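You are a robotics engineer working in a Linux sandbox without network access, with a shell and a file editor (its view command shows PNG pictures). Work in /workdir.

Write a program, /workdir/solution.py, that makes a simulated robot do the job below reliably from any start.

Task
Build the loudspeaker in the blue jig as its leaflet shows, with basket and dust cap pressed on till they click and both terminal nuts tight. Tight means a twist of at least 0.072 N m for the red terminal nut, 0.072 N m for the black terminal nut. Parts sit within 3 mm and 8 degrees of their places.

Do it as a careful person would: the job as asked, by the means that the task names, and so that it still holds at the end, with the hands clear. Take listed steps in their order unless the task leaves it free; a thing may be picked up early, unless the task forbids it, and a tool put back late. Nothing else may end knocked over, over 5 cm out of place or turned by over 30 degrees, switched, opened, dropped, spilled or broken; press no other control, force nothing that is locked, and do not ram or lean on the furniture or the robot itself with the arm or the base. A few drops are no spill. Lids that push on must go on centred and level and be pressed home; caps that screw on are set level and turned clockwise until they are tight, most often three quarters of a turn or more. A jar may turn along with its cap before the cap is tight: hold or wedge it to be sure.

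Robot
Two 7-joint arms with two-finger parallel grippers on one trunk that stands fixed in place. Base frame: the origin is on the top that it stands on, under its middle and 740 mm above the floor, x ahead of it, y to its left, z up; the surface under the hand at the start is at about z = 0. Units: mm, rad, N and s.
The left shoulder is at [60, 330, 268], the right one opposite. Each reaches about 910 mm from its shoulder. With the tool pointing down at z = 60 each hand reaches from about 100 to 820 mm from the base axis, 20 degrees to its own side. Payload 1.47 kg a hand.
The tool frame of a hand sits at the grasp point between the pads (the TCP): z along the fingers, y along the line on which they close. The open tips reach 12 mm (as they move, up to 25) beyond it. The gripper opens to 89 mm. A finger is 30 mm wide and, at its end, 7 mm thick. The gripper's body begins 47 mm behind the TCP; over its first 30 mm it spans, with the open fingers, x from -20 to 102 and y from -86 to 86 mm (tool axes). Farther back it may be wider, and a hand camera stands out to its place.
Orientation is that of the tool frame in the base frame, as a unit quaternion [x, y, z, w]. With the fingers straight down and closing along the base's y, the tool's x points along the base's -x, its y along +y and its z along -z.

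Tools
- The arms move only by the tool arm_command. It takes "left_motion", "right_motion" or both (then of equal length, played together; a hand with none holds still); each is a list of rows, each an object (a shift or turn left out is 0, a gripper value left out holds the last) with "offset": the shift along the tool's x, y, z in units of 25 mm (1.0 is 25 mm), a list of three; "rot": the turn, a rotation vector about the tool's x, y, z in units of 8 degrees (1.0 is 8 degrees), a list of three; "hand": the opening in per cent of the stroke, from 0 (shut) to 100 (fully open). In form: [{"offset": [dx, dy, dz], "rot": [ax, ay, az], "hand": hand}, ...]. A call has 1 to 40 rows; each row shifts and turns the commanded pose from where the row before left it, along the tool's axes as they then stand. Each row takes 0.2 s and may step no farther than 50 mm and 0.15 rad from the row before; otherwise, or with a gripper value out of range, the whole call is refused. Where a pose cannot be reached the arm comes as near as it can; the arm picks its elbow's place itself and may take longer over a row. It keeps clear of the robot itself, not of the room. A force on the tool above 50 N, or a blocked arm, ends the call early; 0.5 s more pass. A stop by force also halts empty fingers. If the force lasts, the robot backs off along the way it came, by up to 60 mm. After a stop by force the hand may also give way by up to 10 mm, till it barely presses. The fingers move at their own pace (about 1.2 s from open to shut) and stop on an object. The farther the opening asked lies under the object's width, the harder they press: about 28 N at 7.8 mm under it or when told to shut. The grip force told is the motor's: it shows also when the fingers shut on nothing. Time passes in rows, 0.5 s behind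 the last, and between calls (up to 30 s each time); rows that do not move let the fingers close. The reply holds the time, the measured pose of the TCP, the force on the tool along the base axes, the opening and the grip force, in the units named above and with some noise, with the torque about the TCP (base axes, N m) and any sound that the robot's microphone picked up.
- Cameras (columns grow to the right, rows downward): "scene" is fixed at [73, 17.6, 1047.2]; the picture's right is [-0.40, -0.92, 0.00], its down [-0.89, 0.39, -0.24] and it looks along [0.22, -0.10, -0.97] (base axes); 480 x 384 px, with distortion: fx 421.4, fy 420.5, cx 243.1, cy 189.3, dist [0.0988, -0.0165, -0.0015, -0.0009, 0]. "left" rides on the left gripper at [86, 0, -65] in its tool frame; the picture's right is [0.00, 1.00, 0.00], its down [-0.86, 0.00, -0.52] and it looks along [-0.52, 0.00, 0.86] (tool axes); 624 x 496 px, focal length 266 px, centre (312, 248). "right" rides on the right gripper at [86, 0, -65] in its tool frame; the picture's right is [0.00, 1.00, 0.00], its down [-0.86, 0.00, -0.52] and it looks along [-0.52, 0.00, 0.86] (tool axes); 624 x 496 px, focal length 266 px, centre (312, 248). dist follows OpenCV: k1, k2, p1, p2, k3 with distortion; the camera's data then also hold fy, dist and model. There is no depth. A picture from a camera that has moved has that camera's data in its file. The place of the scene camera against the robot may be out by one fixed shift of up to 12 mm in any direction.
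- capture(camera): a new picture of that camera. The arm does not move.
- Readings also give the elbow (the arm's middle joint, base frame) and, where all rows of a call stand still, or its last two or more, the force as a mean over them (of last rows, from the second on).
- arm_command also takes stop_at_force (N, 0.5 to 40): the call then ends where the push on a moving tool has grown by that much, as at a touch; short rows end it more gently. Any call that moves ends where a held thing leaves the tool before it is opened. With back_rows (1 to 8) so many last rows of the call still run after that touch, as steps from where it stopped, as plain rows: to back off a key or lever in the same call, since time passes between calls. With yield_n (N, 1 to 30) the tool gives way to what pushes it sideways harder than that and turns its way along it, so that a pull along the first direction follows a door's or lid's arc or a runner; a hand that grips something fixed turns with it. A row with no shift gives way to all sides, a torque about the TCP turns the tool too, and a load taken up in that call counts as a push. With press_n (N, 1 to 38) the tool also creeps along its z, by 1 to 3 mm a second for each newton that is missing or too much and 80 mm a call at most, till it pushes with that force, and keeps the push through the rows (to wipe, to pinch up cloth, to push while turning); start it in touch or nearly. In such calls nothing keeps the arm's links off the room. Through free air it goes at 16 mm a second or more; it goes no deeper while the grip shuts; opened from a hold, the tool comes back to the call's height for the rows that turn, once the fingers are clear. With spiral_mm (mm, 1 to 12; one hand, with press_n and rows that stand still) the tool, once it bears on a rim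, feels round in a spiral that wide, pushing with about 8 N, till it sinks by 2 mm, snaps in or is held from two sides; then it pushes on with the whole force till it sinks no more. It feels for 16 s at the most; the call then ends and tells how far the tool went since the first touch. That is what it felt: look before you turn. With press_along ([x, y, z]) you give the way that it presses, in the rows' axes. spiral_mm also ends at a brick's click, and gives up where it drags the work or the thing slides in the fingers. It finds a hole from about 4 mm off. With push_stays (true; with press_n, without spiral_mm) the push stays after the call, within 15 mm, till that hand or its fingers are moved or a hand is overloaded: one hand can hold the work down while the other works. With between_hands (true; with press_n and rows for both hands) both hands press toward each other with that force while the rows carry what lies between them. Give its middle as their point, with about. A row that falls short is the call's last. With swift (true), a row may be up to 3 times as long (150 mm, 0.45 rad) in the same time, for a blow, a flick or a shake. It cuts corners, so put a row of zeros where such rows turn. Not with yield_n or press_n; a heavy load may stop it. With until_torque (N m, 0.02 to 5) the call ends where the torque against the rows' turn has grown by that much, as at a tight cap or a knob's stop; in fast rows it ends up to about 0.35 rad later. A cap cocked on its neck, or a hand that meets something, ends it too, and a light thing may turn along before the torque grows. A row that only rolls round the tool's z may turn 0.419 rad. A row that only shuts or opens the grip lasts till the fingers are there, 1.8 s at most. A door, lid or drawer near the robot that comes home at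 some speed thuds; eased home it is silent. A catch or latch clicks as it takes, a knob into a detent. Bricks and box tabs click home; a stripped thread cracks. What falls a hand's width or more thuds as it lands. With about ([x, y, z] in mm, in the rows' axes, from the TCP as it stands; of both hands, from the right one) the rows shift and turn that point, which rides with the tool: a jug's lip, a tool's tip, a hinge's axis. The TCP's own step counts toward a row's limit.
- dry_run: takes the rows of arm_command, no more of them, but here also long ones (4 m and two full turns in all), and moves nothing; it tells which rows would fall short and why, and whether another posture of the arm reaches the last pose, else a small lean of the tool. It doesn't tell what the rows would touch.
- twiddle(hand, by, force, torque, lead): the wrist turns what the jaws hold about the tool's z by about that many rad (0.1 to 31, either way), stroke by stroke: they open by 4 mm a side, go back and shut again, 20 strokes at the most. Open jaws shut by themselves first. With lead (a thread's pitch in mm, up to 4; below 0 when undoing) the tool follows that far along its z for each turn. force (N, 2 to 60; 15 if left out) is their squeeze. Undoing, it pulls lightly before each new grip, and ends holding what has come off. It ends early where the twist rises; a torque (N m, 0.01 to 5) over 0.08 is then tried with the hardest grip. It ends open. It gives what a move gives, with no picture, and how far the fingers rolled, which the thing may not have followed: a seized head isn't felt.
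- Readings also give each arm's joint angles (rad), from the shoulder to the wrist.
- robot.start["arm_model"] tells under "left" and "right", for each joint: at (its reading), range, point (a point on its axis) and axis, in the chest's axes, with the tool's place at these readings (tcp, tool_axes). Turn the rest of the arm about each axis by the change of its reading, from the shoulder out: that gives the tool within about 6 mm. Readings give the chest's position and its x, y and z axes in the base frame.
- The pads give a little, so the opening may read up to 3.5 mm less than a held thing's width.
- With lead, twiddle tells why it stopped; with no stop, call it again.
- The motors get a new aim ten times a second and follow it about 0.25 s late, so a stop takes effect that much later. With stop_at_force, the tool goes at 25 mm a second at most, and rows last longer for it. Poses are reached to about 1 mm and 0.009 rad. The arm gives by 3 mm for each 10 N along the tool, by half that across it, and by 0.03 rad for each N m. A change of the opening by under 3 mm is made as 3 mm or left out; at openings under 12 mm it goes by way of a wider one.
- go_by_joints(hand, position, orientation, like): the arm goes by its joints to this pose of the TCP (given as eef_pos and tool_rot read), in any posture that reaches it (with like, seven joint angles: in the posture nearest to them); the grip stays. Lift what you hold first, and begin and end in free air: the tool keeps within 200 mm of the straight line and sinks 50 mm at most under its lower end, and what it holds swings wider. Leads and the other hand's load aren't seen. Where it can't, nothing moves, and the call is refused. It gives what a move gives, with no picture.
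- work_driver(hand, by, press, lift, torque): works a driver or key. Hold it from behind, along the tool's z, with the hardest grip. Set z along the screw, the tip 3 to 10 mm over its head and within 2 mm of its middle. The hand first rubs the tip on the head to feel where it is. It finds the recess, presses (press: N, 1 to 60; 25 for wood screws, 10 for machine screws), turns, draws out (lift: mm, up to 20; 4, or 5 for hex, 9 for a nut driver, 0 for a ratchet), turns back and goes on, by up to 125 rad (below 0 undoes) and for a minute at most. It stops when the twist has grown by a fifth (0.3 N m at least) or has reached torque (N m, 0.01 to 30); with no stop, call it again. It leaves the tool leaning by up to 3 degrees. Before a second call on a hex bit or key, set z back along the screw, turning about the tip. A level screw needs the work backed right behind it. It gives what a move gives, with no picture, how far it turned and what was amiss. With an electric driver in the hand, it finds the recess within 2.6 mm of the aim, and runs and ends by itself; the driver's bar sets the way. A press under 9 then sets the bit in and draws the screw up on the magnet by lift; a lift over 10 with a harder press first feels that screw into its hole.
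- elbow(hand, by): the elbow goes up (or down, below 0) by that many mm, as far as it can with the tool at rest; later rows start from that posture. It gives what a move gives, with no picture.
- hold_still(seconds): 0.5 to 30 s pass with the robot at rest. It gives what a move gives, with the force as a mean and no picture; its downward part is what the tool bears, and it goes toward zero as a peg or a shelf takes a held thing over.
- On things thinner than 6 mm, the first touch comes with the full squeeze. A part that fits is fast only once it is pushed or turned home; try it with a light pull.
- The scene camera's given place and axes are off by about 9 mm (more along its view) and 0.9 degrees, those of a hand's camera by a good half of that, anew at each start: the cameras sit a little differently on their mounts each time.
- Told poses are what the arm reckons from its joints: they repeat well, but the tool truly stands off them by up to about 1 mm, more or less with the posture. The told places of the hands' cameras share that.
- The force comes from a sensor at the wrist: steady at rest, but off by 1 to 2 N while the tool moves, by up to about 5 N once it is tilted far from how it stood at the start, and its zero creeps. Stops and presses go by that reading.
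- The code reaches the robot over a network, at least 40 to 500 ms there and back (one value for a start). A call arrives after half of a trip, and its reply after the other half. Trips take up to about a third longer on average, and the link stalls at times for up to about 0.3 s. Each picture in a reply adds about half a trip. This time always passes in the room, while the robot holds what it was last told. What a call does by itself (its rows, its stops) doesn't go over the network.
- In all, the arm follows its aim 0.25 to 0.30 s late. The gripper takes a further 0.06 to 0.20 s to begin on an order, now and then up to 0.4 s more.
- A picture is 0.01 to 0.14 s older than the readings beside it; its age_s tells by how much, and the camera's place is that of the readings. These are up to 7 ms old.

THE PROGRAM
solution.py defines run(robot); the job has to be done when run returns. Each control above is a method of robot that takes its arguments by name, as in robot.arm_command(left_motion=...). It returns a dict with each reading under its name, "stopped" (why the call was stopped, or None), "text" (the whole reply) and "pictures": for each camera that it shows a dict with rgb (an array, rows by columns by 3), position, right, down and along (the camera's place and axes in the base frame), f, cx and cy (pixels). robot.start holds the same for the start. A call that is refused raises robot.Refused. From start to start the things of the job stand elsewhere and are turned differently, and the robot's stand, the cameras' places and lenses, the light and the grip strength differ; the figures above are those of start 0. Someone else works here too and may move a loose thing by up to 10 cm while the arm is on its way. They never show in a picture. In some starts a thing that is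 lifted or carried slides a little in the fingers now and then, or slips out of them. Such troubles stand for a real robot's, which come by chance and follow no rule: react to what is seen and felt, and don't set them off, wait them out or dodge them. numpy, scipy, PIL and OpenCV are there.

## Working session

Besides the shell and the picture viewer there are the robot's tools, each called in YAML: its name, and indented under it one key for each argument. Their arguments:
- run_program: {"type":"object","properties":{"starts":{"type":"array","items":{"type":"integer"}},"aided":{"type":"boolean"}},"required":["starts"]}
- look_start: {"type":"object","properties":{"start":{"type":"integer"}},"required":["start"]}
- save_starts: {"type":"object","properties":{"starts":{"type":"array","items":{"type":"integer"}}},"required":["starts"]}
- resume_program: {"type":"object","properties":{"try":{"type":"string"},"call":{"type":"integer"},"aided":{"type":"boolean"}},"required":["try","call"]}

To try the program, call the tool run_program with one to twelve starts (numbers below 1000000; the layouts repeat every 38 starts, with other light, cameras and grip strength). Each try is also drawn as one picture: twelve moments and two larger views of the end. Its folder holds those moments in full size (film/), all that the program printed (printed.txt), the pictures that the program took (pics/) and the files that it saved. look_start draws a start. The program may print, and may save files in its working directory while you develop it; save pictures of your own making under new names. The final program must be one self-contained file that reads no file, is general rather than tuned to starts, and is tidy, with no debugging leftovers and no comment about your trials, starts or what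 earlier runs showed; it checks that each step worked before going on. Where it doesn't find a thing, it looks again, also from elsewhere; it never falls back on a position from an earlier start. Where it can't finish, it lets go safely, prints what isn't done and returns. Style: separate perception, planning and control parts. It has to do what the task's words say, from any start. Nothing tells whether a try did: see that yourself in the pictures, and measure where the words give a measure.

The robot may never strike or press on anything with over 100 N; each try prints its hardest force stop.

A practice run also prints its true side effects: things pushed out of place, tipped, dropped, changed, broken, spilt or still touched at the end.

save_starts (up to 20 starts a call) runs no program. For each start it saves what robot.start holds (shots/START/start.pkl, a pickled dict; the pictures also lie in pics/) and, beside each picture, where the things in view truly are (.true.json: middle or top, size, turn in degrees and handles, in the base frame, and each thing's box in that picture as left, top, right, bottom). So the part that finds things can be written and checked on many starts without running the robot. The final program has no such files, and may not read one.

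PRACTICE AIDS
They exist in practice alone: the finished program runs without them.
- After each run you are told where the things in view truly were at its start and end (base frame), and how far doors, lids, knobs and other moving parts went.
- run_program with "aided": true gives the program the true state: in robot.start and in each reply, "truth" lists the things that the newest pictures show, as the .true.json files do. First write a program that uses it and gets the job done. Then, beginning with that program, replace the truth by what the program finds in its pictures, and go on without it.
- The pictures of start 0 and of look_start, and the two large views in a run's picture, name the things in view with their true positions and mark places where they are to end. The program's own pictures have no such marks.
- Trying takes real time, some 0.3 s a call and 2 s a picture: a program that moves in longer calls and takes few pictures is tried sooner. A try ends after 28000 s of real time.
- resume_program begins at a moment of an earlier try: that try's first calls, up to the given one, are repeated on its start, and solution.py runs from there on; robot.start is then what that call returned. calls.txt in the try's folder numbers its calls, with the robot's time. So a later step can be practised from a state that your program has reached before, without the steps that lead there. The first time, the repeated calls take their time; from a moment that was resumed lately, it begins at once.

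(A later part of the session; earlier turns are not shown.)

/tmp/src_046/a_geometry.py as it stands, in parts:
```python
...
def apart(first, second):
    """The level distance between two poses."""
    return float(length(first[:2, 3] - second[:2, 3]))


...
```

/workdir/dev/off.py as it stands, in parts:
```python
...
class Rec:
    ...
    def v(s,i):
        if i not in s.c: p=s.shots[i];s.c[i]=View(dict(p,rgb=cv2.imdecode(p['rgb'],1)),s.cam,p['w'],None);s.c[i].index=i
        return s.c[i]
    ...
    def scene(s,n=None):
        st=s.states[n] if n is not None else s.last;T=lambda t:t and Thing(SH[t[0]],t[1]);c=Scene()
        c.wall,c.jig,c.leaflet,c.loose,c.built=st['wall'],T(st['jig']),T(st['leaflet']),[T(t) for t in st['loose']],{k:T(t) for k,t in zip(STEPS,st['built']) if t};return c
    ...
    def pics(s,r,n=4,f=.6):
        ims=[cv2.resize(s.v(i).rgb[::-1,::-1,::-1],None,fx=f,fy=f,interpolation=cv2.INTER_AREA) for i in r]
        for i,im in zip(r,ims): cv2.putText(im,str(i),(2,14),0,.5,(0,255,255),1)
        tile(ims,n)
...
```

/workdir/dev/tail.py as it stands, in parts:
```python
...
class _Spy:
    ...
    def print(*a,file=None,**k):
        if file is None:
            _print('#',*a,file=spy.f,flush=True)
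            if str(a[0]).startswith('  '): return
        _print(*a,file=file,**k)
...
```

View /workdir/v/a.jpg

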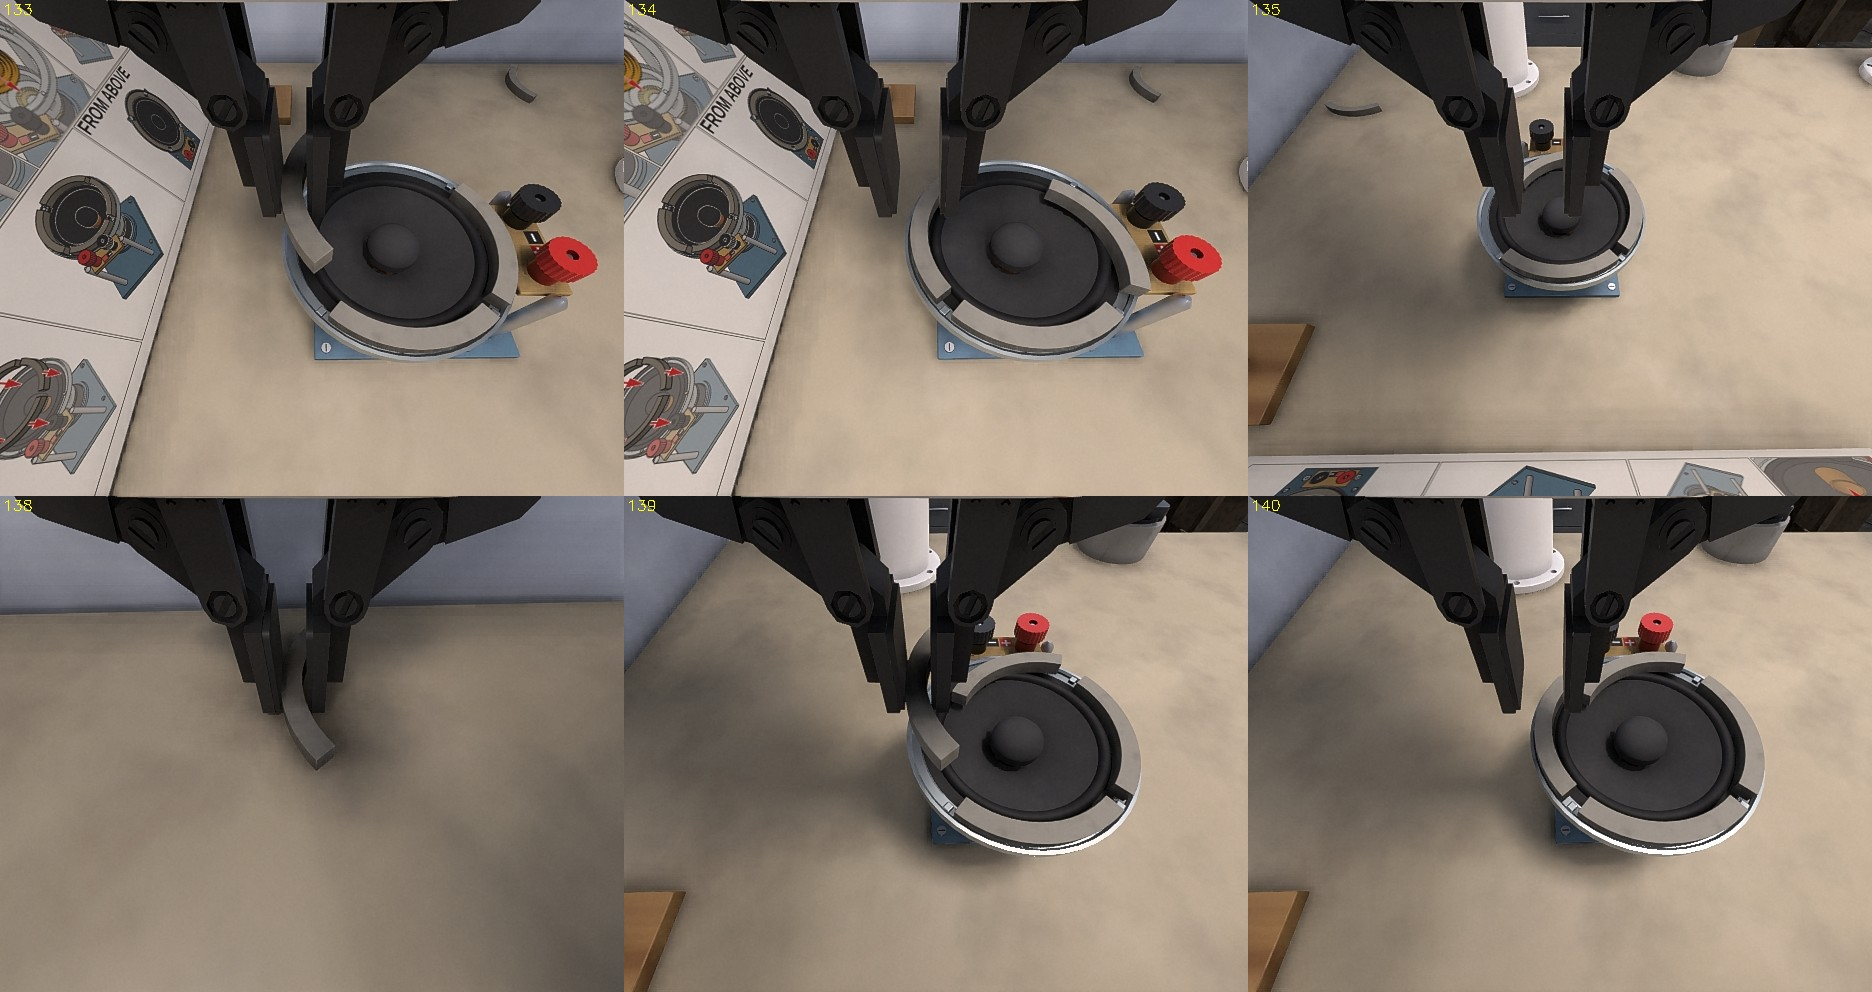

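```bash
cd /workdir; ./pr 046_start117 200 | awk '/--- gasket/{f=1} f' | cut -c1-200 | head -60; sed -n 213,226p src/j_handling.py; cat src/g_grasps.py | sed -n 1,110p
```

```text
--- gasket segment 1280.6 657
locate gasket segment [0.1 -0.3 -0.1 0 0 -0.2] [459.4 -414.3 -0.1] 0.91
down gasket segment lean 0 10.5 9.9 True [0.1 -0.2 -0.2 0.1 0 0.2]
grip [0.1 0.3 0 0 0 1] 0.76
load 9.9 [0 0 0 0 0 -0.1] 0.1
seat [-0.2 0 0 0 0.1 -0.3] [-0.4 -0.8 -0.3] False
basket [1.1 0.5 28.2 0 -0.4 0.5] 0.92
built gasket segment [-0.6 -0.2 -0.1 -0.4 2.7 0.4] 0.89 True
--- gasket segment 1327.2 682
locate gasket segment [-0.4 -0.4 -0.8 0 0 -0.3] [326.2 -557.4 -0.8] 0.91
down gasket segment lean 0 10.5 12.0 True [0.1 0.6 -0.3 0.1 0.1 0.2]
grip [0.1 -0.1 0 0 0 1.2] 0.84
load 12.0 [0.1 0 0] 0.1
seat [-0.5 0 -0.2 0.1 0.1 0] [-0.5 -0.9 -0.3] False
basket [1.1 0.4 28 -0.2 -0.1 0.5] 0.92
built gasket segment [0.2 -0.1 0.3 0.7 0 0.2] 0.83 True
--- gasket segment 1365.1 707
locate gasket segment [-0.2 -0.3 -0.1 0 0 0.1] [424 -674.4 -0.1] 0.93
Drawing the gasket segment into the open.
drag [-15 84.] [[1.0, 0.0, 0.0], [0.0, -0.7, -0.7]] [-0.4 -0.5 -0.1 -0.2 0.2 -0.2] [-1.3 2.2 1.9]
drag [-15.2 81.7 -0.3 -0.1 0.2 -0.2] [-0.8 0.4 2.4] None
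found gasket segment [410 -598 0.] 0 0.91
locate gasket segment [0 -0.3 -0.2 0 0 0.2] [410 -598.2 -0.2] 0.87
down gasket segment lean 0 10.5 12.0 True [-0.2 -0.2 -0.1 0.1 0.1 -0.3]
grip [-1.9 0.1 0 0 0 2.3] 0.82
load 12.0 [1.9 -0.1 0.2 0.2 0 -2] 1.5
The gasket segment has slid in the fingers.
load 12.0 [-0.1 0 0 0 0 0.2] 0.1
aside [437 -195 29.] 0 [0.4 -0.1 0 0.1 -0.1 0]
locate gasket segment [0.6 -0.4 -0.2] [438.6 -195.4 -0.2] 0.92
down gasket segment lean 0 10.5 12.0 True [-0.4 0.2 -0.1 -0.2 0 0]
grip [0.4 0.2 0 0 0 -0.5] 0.9
load 12.0 [0.1 -0.1 0 0 0 0.1] 0.1
Trouble: stopped in row 1 (right hand): the force on the tool changed by as much as was asked.
load 12.0 [-0.1 -0.1 0 0 0 0.1] 0.1
aside [449 -471 29.] 0 [0.4 0.2 -0.5 0.1 -0.1 0.4]
--- gasket segment 1488.1 775
locate gasket segment [0.3 0.1 -0.5 0 0 -0.2] [450.3 -470.9 -0.5] 0.9
down gasket segment lean 0 10.5 12.0 True [-0.2 -0.2 0 -0.1 -0.1 0.1]
grip [-0.3 0.2 0 0 0 -0.6] 0.9
load 12.0 [0.1 0 0 0 0 -0.1] 0.0
Trouble: stopped in row 1 (right hand): the force on the tool changed by as much as was asked.
load 12.0 [0 0 0 0 0 -0.1] 0.0
aside [449 -471 29.] 0 [-0.1 0.5 -0.8 -0.1 -0.1 0]
--- gasket segment 1532.0 800
locate gasket segment [0.2 0.3 -0.3 0 0 -0.3] [450.2 -470.7 -0.3] 0.88
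down gasket segment lean 0 10.5 12.0 True [-0.5 0.4 -0.2 -0.1 0.1 -0.1]
grip [0 0.1 0 0 0 0.2] 0.91
load 12.0 [0.1 0 0 0 0 -0.2] 0.1
Trouble: stopped in row 1 (right hand): the force on the tool changed by as much as was asked.
load 12.0 [-0.1 0 0 0 0 -0.1] 0.1
aside [449 -470 28.] 0 [-0.4 0 -0.5]
--- gasket segment 1576.1 825
locate gasket segment [-0.1 -0.1 -0.2] [449.9 -471.1 -0.2] 0.91
down gasket segment lean 0 10.5 12.0 True [0 -0.2 0.1 0 0.2 -0.2]
grip [0.2 0.1 0 0 0 -0.1] 0.88
load 12.0 [0.1 0 0 0 0 -0.1] 0.1
Trouble: stopped in row 1 (right hand): the force on the tool changed by as much as was asked.
load 12.0 [-0.1 0 0] 0.1
aside [449 -471 29.] 0 [0.3 0 0.6 -0.2 0 0]
        NOTE('load', Thing(load.shape, view.tool @ load.pose), [view])  # DEV
        if slide > limit:
            load.pose = inverse(view.tool) @ fitted.pose
        return slide > limit

    def release(self, way):
        """Lets go of the load and lifts the hand."""
        self.arm.set_opening(way.opening)
        self.views, self.lost, self.scene.load = [], None, None
        self.arm.rise(way.hover[2, 3] - self.arm.aim[2, 3])

    def set_aside(self, shunned=()):
        """Sets the held part down where it is easy to take, away from some places."""
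        arm, scene, load = self.arm, self.scene, self.scene.load
# ======================================================================================
# Planning: the steps of the leaflet, grasps and places
# ======================================================================================

ALL_ROUND = [turn(z=yaw) for yaw in range(0, 360, 15)]
EITHER_WAY = [turn(z=90), turn(z=-90)]
PITCHES = (-62, 42)
ROOM_MARGIN, TIGHT_MARGIN = 4.0, -0.5


@dataclass
class Grip:
    """How a part is held: across its width, along the y of one of some spots.

    The fingertips stand at a height on it; if they have to, as high as `highest` or as low as `lowest`.
    """
    width: float
    height: float
    highest: float
    lowest: float = 1.0
    spots: list = field(default_factory=lambda: ALL_ROUND)
    offset: float = 0.0

    def holds(self, thing, lean, offsets):
        """Yields tool poses that lean against a thing's faces, and how far within the pads' edges it then lies."""
        ground = thing.lowest + 1
        for spot in self.spots:
            quarter = min((0, 90, 180, -90), key=lambda pitch: (thing.pose @ spot @ tool_pose(UP, 0, pitch))[2, 2])
            quarter = quarter if tilt_of(thing.pose @ spot) > 55 else 0
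            level = min(self.highest, thing.shape.height / 2) if quarter else self.highest
            for pitch, offset in itertools.product({lean, -lean}, offsets):
                pad = spot @ tool_pose(level * UP, 0, quarter + pitch) @ shift(offset if pitch < 0 else -offset)
                corners = carry(pad, grid((-15, 15), (-self.width / 2 - 10, self.width / 2 + 10), [0]))
                down = -(thing.pose @ pad)[2, 2]
                depths = [(carry(thing.pose, corners)[:, 2].min() - ground) / max(down, 0.1), 7]
                if not quarter:
                    depths.append((corners[:, 2].min() - (self.lowest if lean else self.height)) / -pad[2, 2])
                if min(depths) > -0.01 and down > 0.5:
                    yield thing.pose @ pad @ shift(z=min(depths) - tip_reach(self.width)), min(*depths, 15 - abs(offset))


GASKET_ENDS = [along_arc(32 * side) @ shift(-0.2, 8.2 * side) for side in (1, -1)]
GASKET_SPOTS = [spot @ way for spot in (shift(-1.1), *GASKET_ENDS) for way in EITHER_WAY]
COIL_SPOTS = [spot @ shift(z=24) @ turn(x=180) for spot in ALL_ROUND]
RIM_SPOTS = [turn(z=side) @ shift(54.8) @ way for side in (90, -90, 0) for way in EITHER_WAY]

# A part is fitted with its first grip. Any other only serves to get it out of a tight place.
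GRIPS = {
    POLE_PLATE: [Grip(18, 10, 16, 9.5)],
    COPPER_RING: [Grip(26, 1, 3.4)],
    MAGNET: [Grip(58, 2.5, 8.5)],
    TOP_PLATE: [Grip(54, 2.8, 4.6)],
    BASKET: [Grip(18.5, 30, 35, 30, RIM_SPOTS)],
    **{shape: [Grip(15, 1.5, 5.7, offset=5)] for shape in COLLARS.values()},
    **{shape: [Grip(20.5, 6.5, 9.4)] for shape in NUTS.values()},
    SPIDER: [Grip(28, 3, 5.5, 3)],
    CONE: [Grip(22, 37, 40, 36), Grip(22, 12, 16, 3, COIL_SPOTS)],
    DUST_CAP: [Grip(30, 2, 4)],
    GASKET: [Grip(10.5, 3.7, 6.4, spots=GASKET_SPOTS), Grip(77.8, 2, 6.4, spots=[shift(-9.5), flat(-9.5, 0, 0, 180)])],
}

# For the parts that click: the opening at which the fingertips bear on them, and the height at which they do.
PRESS_SPOTS = {BASKET: (33.0, 12.0), DUST_CAP: (0.0, 14.0)}


@dataclass(eq=False)
class Step:
    """A part goes to a seat in the frame of its base.

    Above the seat by `mouth`, it meets what guides it; above it by `proud`, it is let go or has to be driven home.
    """
    shape: Shape
    base: Shape
    seat: np.ndarray
    mouth: float
    proud: float = 0.0

    @property
    def rest(self):
        """How far above its seat the part stays when it is let go."""
        return 0.0 if self.shape in COLLARS.values() else self.proud

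    @property
    def central(self):
        return not self.seat[:2, 3].any()


STEPS = [
    Step(POLE_PLATE, JIG, shift(z=6), 3),
    Step(COPPER_RING, POLE_PLATE, shift(z=8), 14),
    Step(MAGNET, POLE_PLATE, shift(z=5), 9),
    Step(TOP_PLATE, MAGNET, shift(z=10), 3),
    Step(BASKET, TOP_PLATE, shift(z=7.2), 13, 1.4),
    *(Step(COLLARS[paint], BASKET, shift(*STUDS[paint], 38.7), 19, 9) for paint in ('black', 'red')),
    *(Step(NUTS[paint], BASKET, shift(*STUDS[paint], 46.7), 11, 4.4) for paint in ('red', 'black')),
    Step(SPIDER, BASKET, shift(z=12.2), 3),
    Step(CONE, BASKET, shift(z=-5), 24),
    Step(DUST_CAP, CONE, shift(z=37.3), 6, 1.0),
    *(Step(GASKET, BASKET, turn(z=side) @ shift(GASKET_RADIUS, 0, 40.2), 5) for side in (180, 90, 0, 270)),
]
BASKET_STEP = next(step for step in STEPS if step.shape is BASKET)


def seat_of(scene, step):
    base = next(thing for thing in scene.things() if thing.shape is step.base)
    yaw = heading(base.place - carry(scene.jig.pose, (-77, 0, 0))) if base.shape.round else yaw_of(base.pose)
    if step.shape is GASKET:
        yaw += wrap(yaw_of(scene.jig.pose) - yaw) / 2
    return flat(*base.place, yaw) @ step.seat
```

```bash
cd /workdir; ./lg 046_start117 755 772 220; grep -n "capture" runs/046_start117/log.txt | awk -F'[: ]' '$2>700 && $2<800' | tr '\n' ' '; cat > /tmp/a.py <<'E'
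exec(open('/workdir/dev/off.py').read())
r=Rec('046_start117')
ids=[i for i,s in enumerate(r.shots) if 700<s['call']<800]
print([(i,r.shots[i]['call']) for i in ids])
near=[i for i in range(len(r.shots)) if r.shots[i]['call']>690 and apart(r.v(i).tool,r.scene().jig.pose)<70]
print(near)
r.pics(near[:9],3,1.0)
E
python /tmp/a.py
```

```text
755 gj {'position': [436.2,-195.88,113.25],} -> 1455.6 [436.3,-195.7,113.3] [-0.3,-0.9,-0.8] [0.12,-0.04,-0.02] 24.0 0.0 []
#   locate gasket segment [ 438.6 -195.4   -0.2] 0.92
758 ac {(3,{[-0.01,0.006,1.133],'rot': [-0.0,-0.0,0.002]}),'stop_at_force': 5.0} -> 1461.3 [436.4,-196.4,28.1] [-0.1,-0.6,-0.3] [0.09,-0.02,-0.02] 24.0 0.1 []
759 ac {(1,{'hand': 0.0})} -> 1462.9 [436.4,-196.3,28.2] [-0.1,-0.6,-0.3] [0.08,-0.03,-0.01] 12.0 27.8 []
#   down gasket segment lean 0 10.5 12.0 True [-0.4  0.2 -0.1 -0.2 -0.  -0. ]
#   grip [ 0.4  0.2 -0.  -0.   0.  -0.5] 0.9
762 ac {(6,{[0.001,0.001,-0.588],})} -> 1466.3 [436.8,-196.6,117.1] [0.1,-0.6,-0.3] [0.08,0.01,-0.01] 12.0 27.7 []
763 gj {'position': [440.91,-334.35,133.28],} -> 1468.7 [441.2,-334.3,133.0] [0.0,-0.7,-0.8] [0.11,-0.01,-0.02] 12.0 27.5 []
#   load 12.0 [ 0.1 -0.1 -0.   0.   0.   0.1] 0.1
766 ac {(1,{[-0.0,-0.01,1.058],}),'stop_at_force': 5.0} -> 1472.9 [440.9,-334.7,115.8] [0.0,-0.5,-0.9] [0.06,-0.01,-0.03] 12.0 28.1 ["stopped in row 1: force's line,as far along as the tool got"]
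# Trouble: stopped in row 1: force.
767 ac {(2,{[-0.002,-0.002,-0.35],})} -> 1474.1 [440.7,-334.2,133.6] [0.1,-0.6,-0.8] [0.09,0.01,-0.02] 12.0 27.3 []
768 ac {(1,{[0.0,0.0,0.0],})} -> 1475.1 [441.0,-334.2,133.6] [-0.1,-0.7,-0.7] [0.09,-0.01,-0.03] 12.0 27.5 []
769 gj {'position': [447.84,-471.43,116.48],} -> 1477.1 [447.5,-472.0,116.7] [0.1,-0.4,-0.1] [0.05,0.02,-0.02] 12.0 27.8 []
#   load 12.0 [-0.1 -0.1  0.   0.  -0.   0.1] 0.1
772 ac {(3,{[0.005,0.004,1.103],}),'stop_at_force': 5.0} -> 1482.7 [447.8,-472.0,34.0] [-0.3,-0.7,0.0] [0.11,-0.04,-0.02] 12.0 28.1 []
899:704 capture 127 902:707 capture 128 909:711 capture 129 912:714 capture 130 927:725 capture 131 930:728 capture 132 935:732 capture 133 938:735 capture 134 944:739 capture 135 949:743 capture 136 954:746 capture 137 964:754 capture 138 967:757 capture 139 973:761 capture 140 978:765 capture 141 986:771 capture 142 997:779 capture 143 1000:782 capture 144 1006:786 capture 145 1011:790 capture 146 1019:796 capture 147 [(127, 704), (128, 707), (129, 711), (130, 714), (131, 725), (132, 728), (133, 732), (134, 735), (135, 739), (136, 743), (137, 746), (138, 754), (139, 757), (140, 761), (141, 765), (142, 771), (143, 779), (144, 782), (145, 786), (146, 790), (147, 796)]
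[126, 127, 128, 136, 141, 146, 151, 156, 161, 166, 171, 176, 181, 186, 191, 192, 193, 194, 195, 196, 197, 205, 206, 207, 208, 209, 210, 211]
```

View /workdir/v/a.jpg

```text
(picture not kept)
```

```bash
cd /workdir; awk '$1>=707 && $1<=744 && $1!="#"' runs/046_start117/log.txt | grep -v "(1, {})" | sed "s/\"right joints allow.*\]\"//; s/'hand': 'right', //; s/'right_motion': //" | cut -c1-330; cat > /tmp/a.py <<'E'
exec(open('/workdir/dev/off.py').read())
r=Rec('046_start117')
r.pics(range(129,136),4,0.7)
E
python /tmp/a.py
```

```text
707 capture 128
708 arm_command {(1, {'hand': 0.0})} -> 1373.0 [388.5, -293.1, 169.5] [-0.4, -0.5, -0.5] [0.06, -0.07, -0.02] 0.0 23.0 [0.117, -0.405, -0.005, 2.615, -0.003, 0.93, -1.459] []
709 go_by_joints {'position': [449.64, -634.4, 128.05], 'like': [-0.53, 0.21, -0.0, 2.1, -0.46, 0.87, -1.27]} -> 1375.1 [449.0, -635.0, 128.1] [-0.4, 0.3, -0.5] [-0.07, -0.07, 0.01] 0.0 22.4 [-0.529, 0.211, -0.01, 2.107, -0.456, 0.873, -1.283] []
711 capture 129
712 go_by_joints {'position': [398.94, -585.33, 111.01], 'like': [-0.42, -0.02, 0.0, 2.56, -1.25, 0.7, -0.94]} -> 1378.4 [398.2, -585.1, 110.3] [-0.7, 2.0, -1.0] [-0.36, -0.08, 0.07] 0.0 23.1 [-0.41, -0.026, -0.012, 2.564, -1.258, 0.691, -0.939] []
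714 capture 130
715 arm_command {(4, {'offset': [-0.042, -0.003, 0.951], 'rot': [-0.003, 0.0, -0.003]}), 'stop_at_force': 5.0} -> 1384.5 [397.7, -652.6, 43.3] [-0.9, 1.6, -1.0] [-0.31, -0.1, 0.08] 0.0 22.6 [-0.496, 0.271, -0.113, 2.412, -1.571, 0.559, -0.735] []
716 arm_command {(19, {'offset': [0.013, -0.0, 0.014], 'rot': [0.0, 0.0, 0.0]}), 'stop_at_force': 3} -> 1388.2 [398.2, -652.6, 37.2] [-0.6, 1.8, -0.3] [-0.31, -0.06, 0.05] 0.0 23.3 [-0.496, 0.29, -0.113, 2.405, -1.59, 0.557, -0.71] [, "stopped in row 15 (right hand): the force on the tool changed by as much as was asked; the com
717 arm_command {(1, {'offset': [0.027, -0.0, 0.03], 'rot': [0.0, 0.0, 0.0]})} -> 1389.2 [398.3, -652.6, 37.1] [-1.3, 2.2, 1.9] [-0.33, -0.05, 0.06] 0.0 23.1 [-0.494, 0.29, -0.115, 2.403, -1.59, 0.557, -0.709] []
718 arm_command {(22, {'offset': [0.113, -0.026, -0.102], 'rot': [0.0, 0.0, 0.0]}), 'stop_at_force': 12} -> 1394.5 [383.5, -570.4, 36.9] [-0.8, 0.4, 2.4] [-0.34, -0.09, 0.06] 0.0 22.2 [-0.379, 0.171, -0.028, 2.574, -1.497, 0.663, -0.616] []
719 arm_command {(1, {'offset': [-0.134, 0.0, -0.149], 'rot': [0.0, 0.0, 0.0]})} -> 1395.5 [383.0, -570.0, 39.8] [-0.5, 2.0, -1.2] [-0.38, -0.05, 0.04] 0.0 22.9 [-0.38, 0.159, -0.026, 2.58, -1.485, 0.661, -0.634] []
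720 arm_command {(7, {'offset': [-0.0, 0.001, -0.567], 'rot': [0.0, 0.0, 0.0]})} -> 1397.7 [383.0, -503.4, 114.4] [-0.4, 1.9, -1.4] [-0.4, -0.05, 0.03] 0.0 22.3 [-0.255, -0.152, 0.087, 2.679, -1.087, 0.824, -0.883] []
721 arm_command {(1, {'hand': 100.0})} -> 1399.8 [383.1, -503.8, 114.2] [-0.5, 1.9, -1.6] [-0.4, -0.05, 0.03] 88.8 0.1 [-0.255, -0.15, 0.087, 2.679, -1.089, 0.824, -0.881] []
722 go_by_joints {'position': [362.02, -556.88, 142.46], 'like': [-0.48, -0.15, 0.04, 2.5, -0.54, 0.9, -1.45]} -> 1401.7 [362.1, -557.3, 142.8] [-0.3, 0.7, -0.7] [-0.14, -0.03, 0.01] 88.8 0.1 [-0.436, -0.152, -0.005, 2.499, -0.552, 0.901, -1.447] []
723 go_by_joints {'position': [370.66, -596.75, 190.13], 'like': [-0.71, -0.15, 0.0, 2.32, 0.0, 0.97, -2.02]} -> 1403.3 [370.5, -597.1, 190.6] [-0.3, -0.6, -1.0] [0.08, -0.05, -0.02] 88.8 0.0 [-0.693, -0.154, -0.017, 2.321, -0.002, 0.976, -2.021] []
725 capture 131
726 go_by_joints {'position': [520.7, -596.69, 190.17], 'like': [-0.52, 0.24, -0.0, 1.85, 0.0, 1.05, -1.83]} -> 1406.4 [521.1, -596.9, 189.8] [-0.4, -0.7, -0.7] [0.08, -0.06, -0.02] 88.8 0.1 [-0.578, 0.243, 0.058, 1.848, -0.016, 1.052, -1.826] []
728 capture 132
729 arm_command {(1, {'hand': 26.434})} -> 1410.5 [521.0, -596.9, 189.6] [-0.3, -0.6, -0.8] [0.09, -0.05, -0.02] 23.7 0.0 [-0.578, 0.243, 0.058, 1.85, -0.016, 1.051, -1.826] []
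730 go_by_joints {'position': [411.7, -595.83, 136.19], 'like': [-0.64, 0.03, -0.0, 2.29, 0.0, 0.82, -2.22]} -> 1412.2 [411.5, -596.0, 136.4] [-0.1, -0.5, -1.0] [0.08, -0.02, -0.02] 23.7 0.0 [-0.667, 0.028, 0.019, 2.292, -0.002, 0.822, -2.22] []
732 capture 133
733 go_by_joints {'position': [409.85, -597.47, 113.12], 'like': [-0.65, 0.07, -0.0, 2.32, 0.0, 0.75, -0.25]} -> 1416.8 [409.7, -597.6, 112.8] [0.1, -0.8, -0.6] [0.11, 0.02, -0.02] 23.7 0.1 [-0.592, 0.075, -0.061, 2.313, 0.009, 0.757, -0.257] []
735 capture 134
736 arm_command {(3, {'offset': [0.002, 0.007, 1.124], 'rot': [-0.0, 0.0, -0.008]}), 'stop_at_force': 5.0} -> 1422.4 [409.4, -598.0, 28.3] [-0.3, -1.1, -1.0] [0.15, -0.05, -0.02] 23.7 0.0 [-0.593, 0.276, -0.059, 2.354, 0.037, 0.518, -0.279] []
737 arm_command {(1, {'hand': 0.0})} -> 1424.0 [409.6, -598.2, 28.7] [-0.4, -0.8, -0.2] [0.1, -0.05, -0.02] 12.0 27.9 [-0.593, 0.274, -0.059, 2.354, 0.037, 0.518, -0.279] []
739 capture 135
740 arm_command {(6, {'offset': [0.0, -0.001, -0.586], 'rot': [0.0, 0.0, 0.0]})} -> 1427.4 [409.4, -598.1, 116.6] [-0.2, -0.8, -0.8] [0.12, -0.04, -0.02] 12.0 27.4 [-0.581, 0.068, -0.075, 2.307, 0.01, 0.771, -0.26] []
741 go_by_joints {'position': [441.03, -332.65, 133.47], 'like': [-0.0, -0.15, 0.0, 2.5, -0.0, 0.79, -1.61]} -> 1430.2 [440.8, -332.2, 133.4] [0.0, -1.2, -0.5] [0.19, 0.0, -0.03] 12.0 27.3 [-0.035, -0.154, 0.028, 2.501, 0.007, 0.796, -1.625] []
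743 capture 136
744 go_by_joints {'position': [436.14, -196.05, 116.59], 'like': [0.34, -0.06, 0.0, 2.46, -0.0, 0.74, -1.49]} -> 1434.4 [436.3, -196.8, 117.1] [-0.2, -1.1, -0.8] [0.15, -0.03, -0.02] 12.0 27.9 [0.136, -0.065, 0.204, 2.463, 0.016, 0.738, -1.506] []
```

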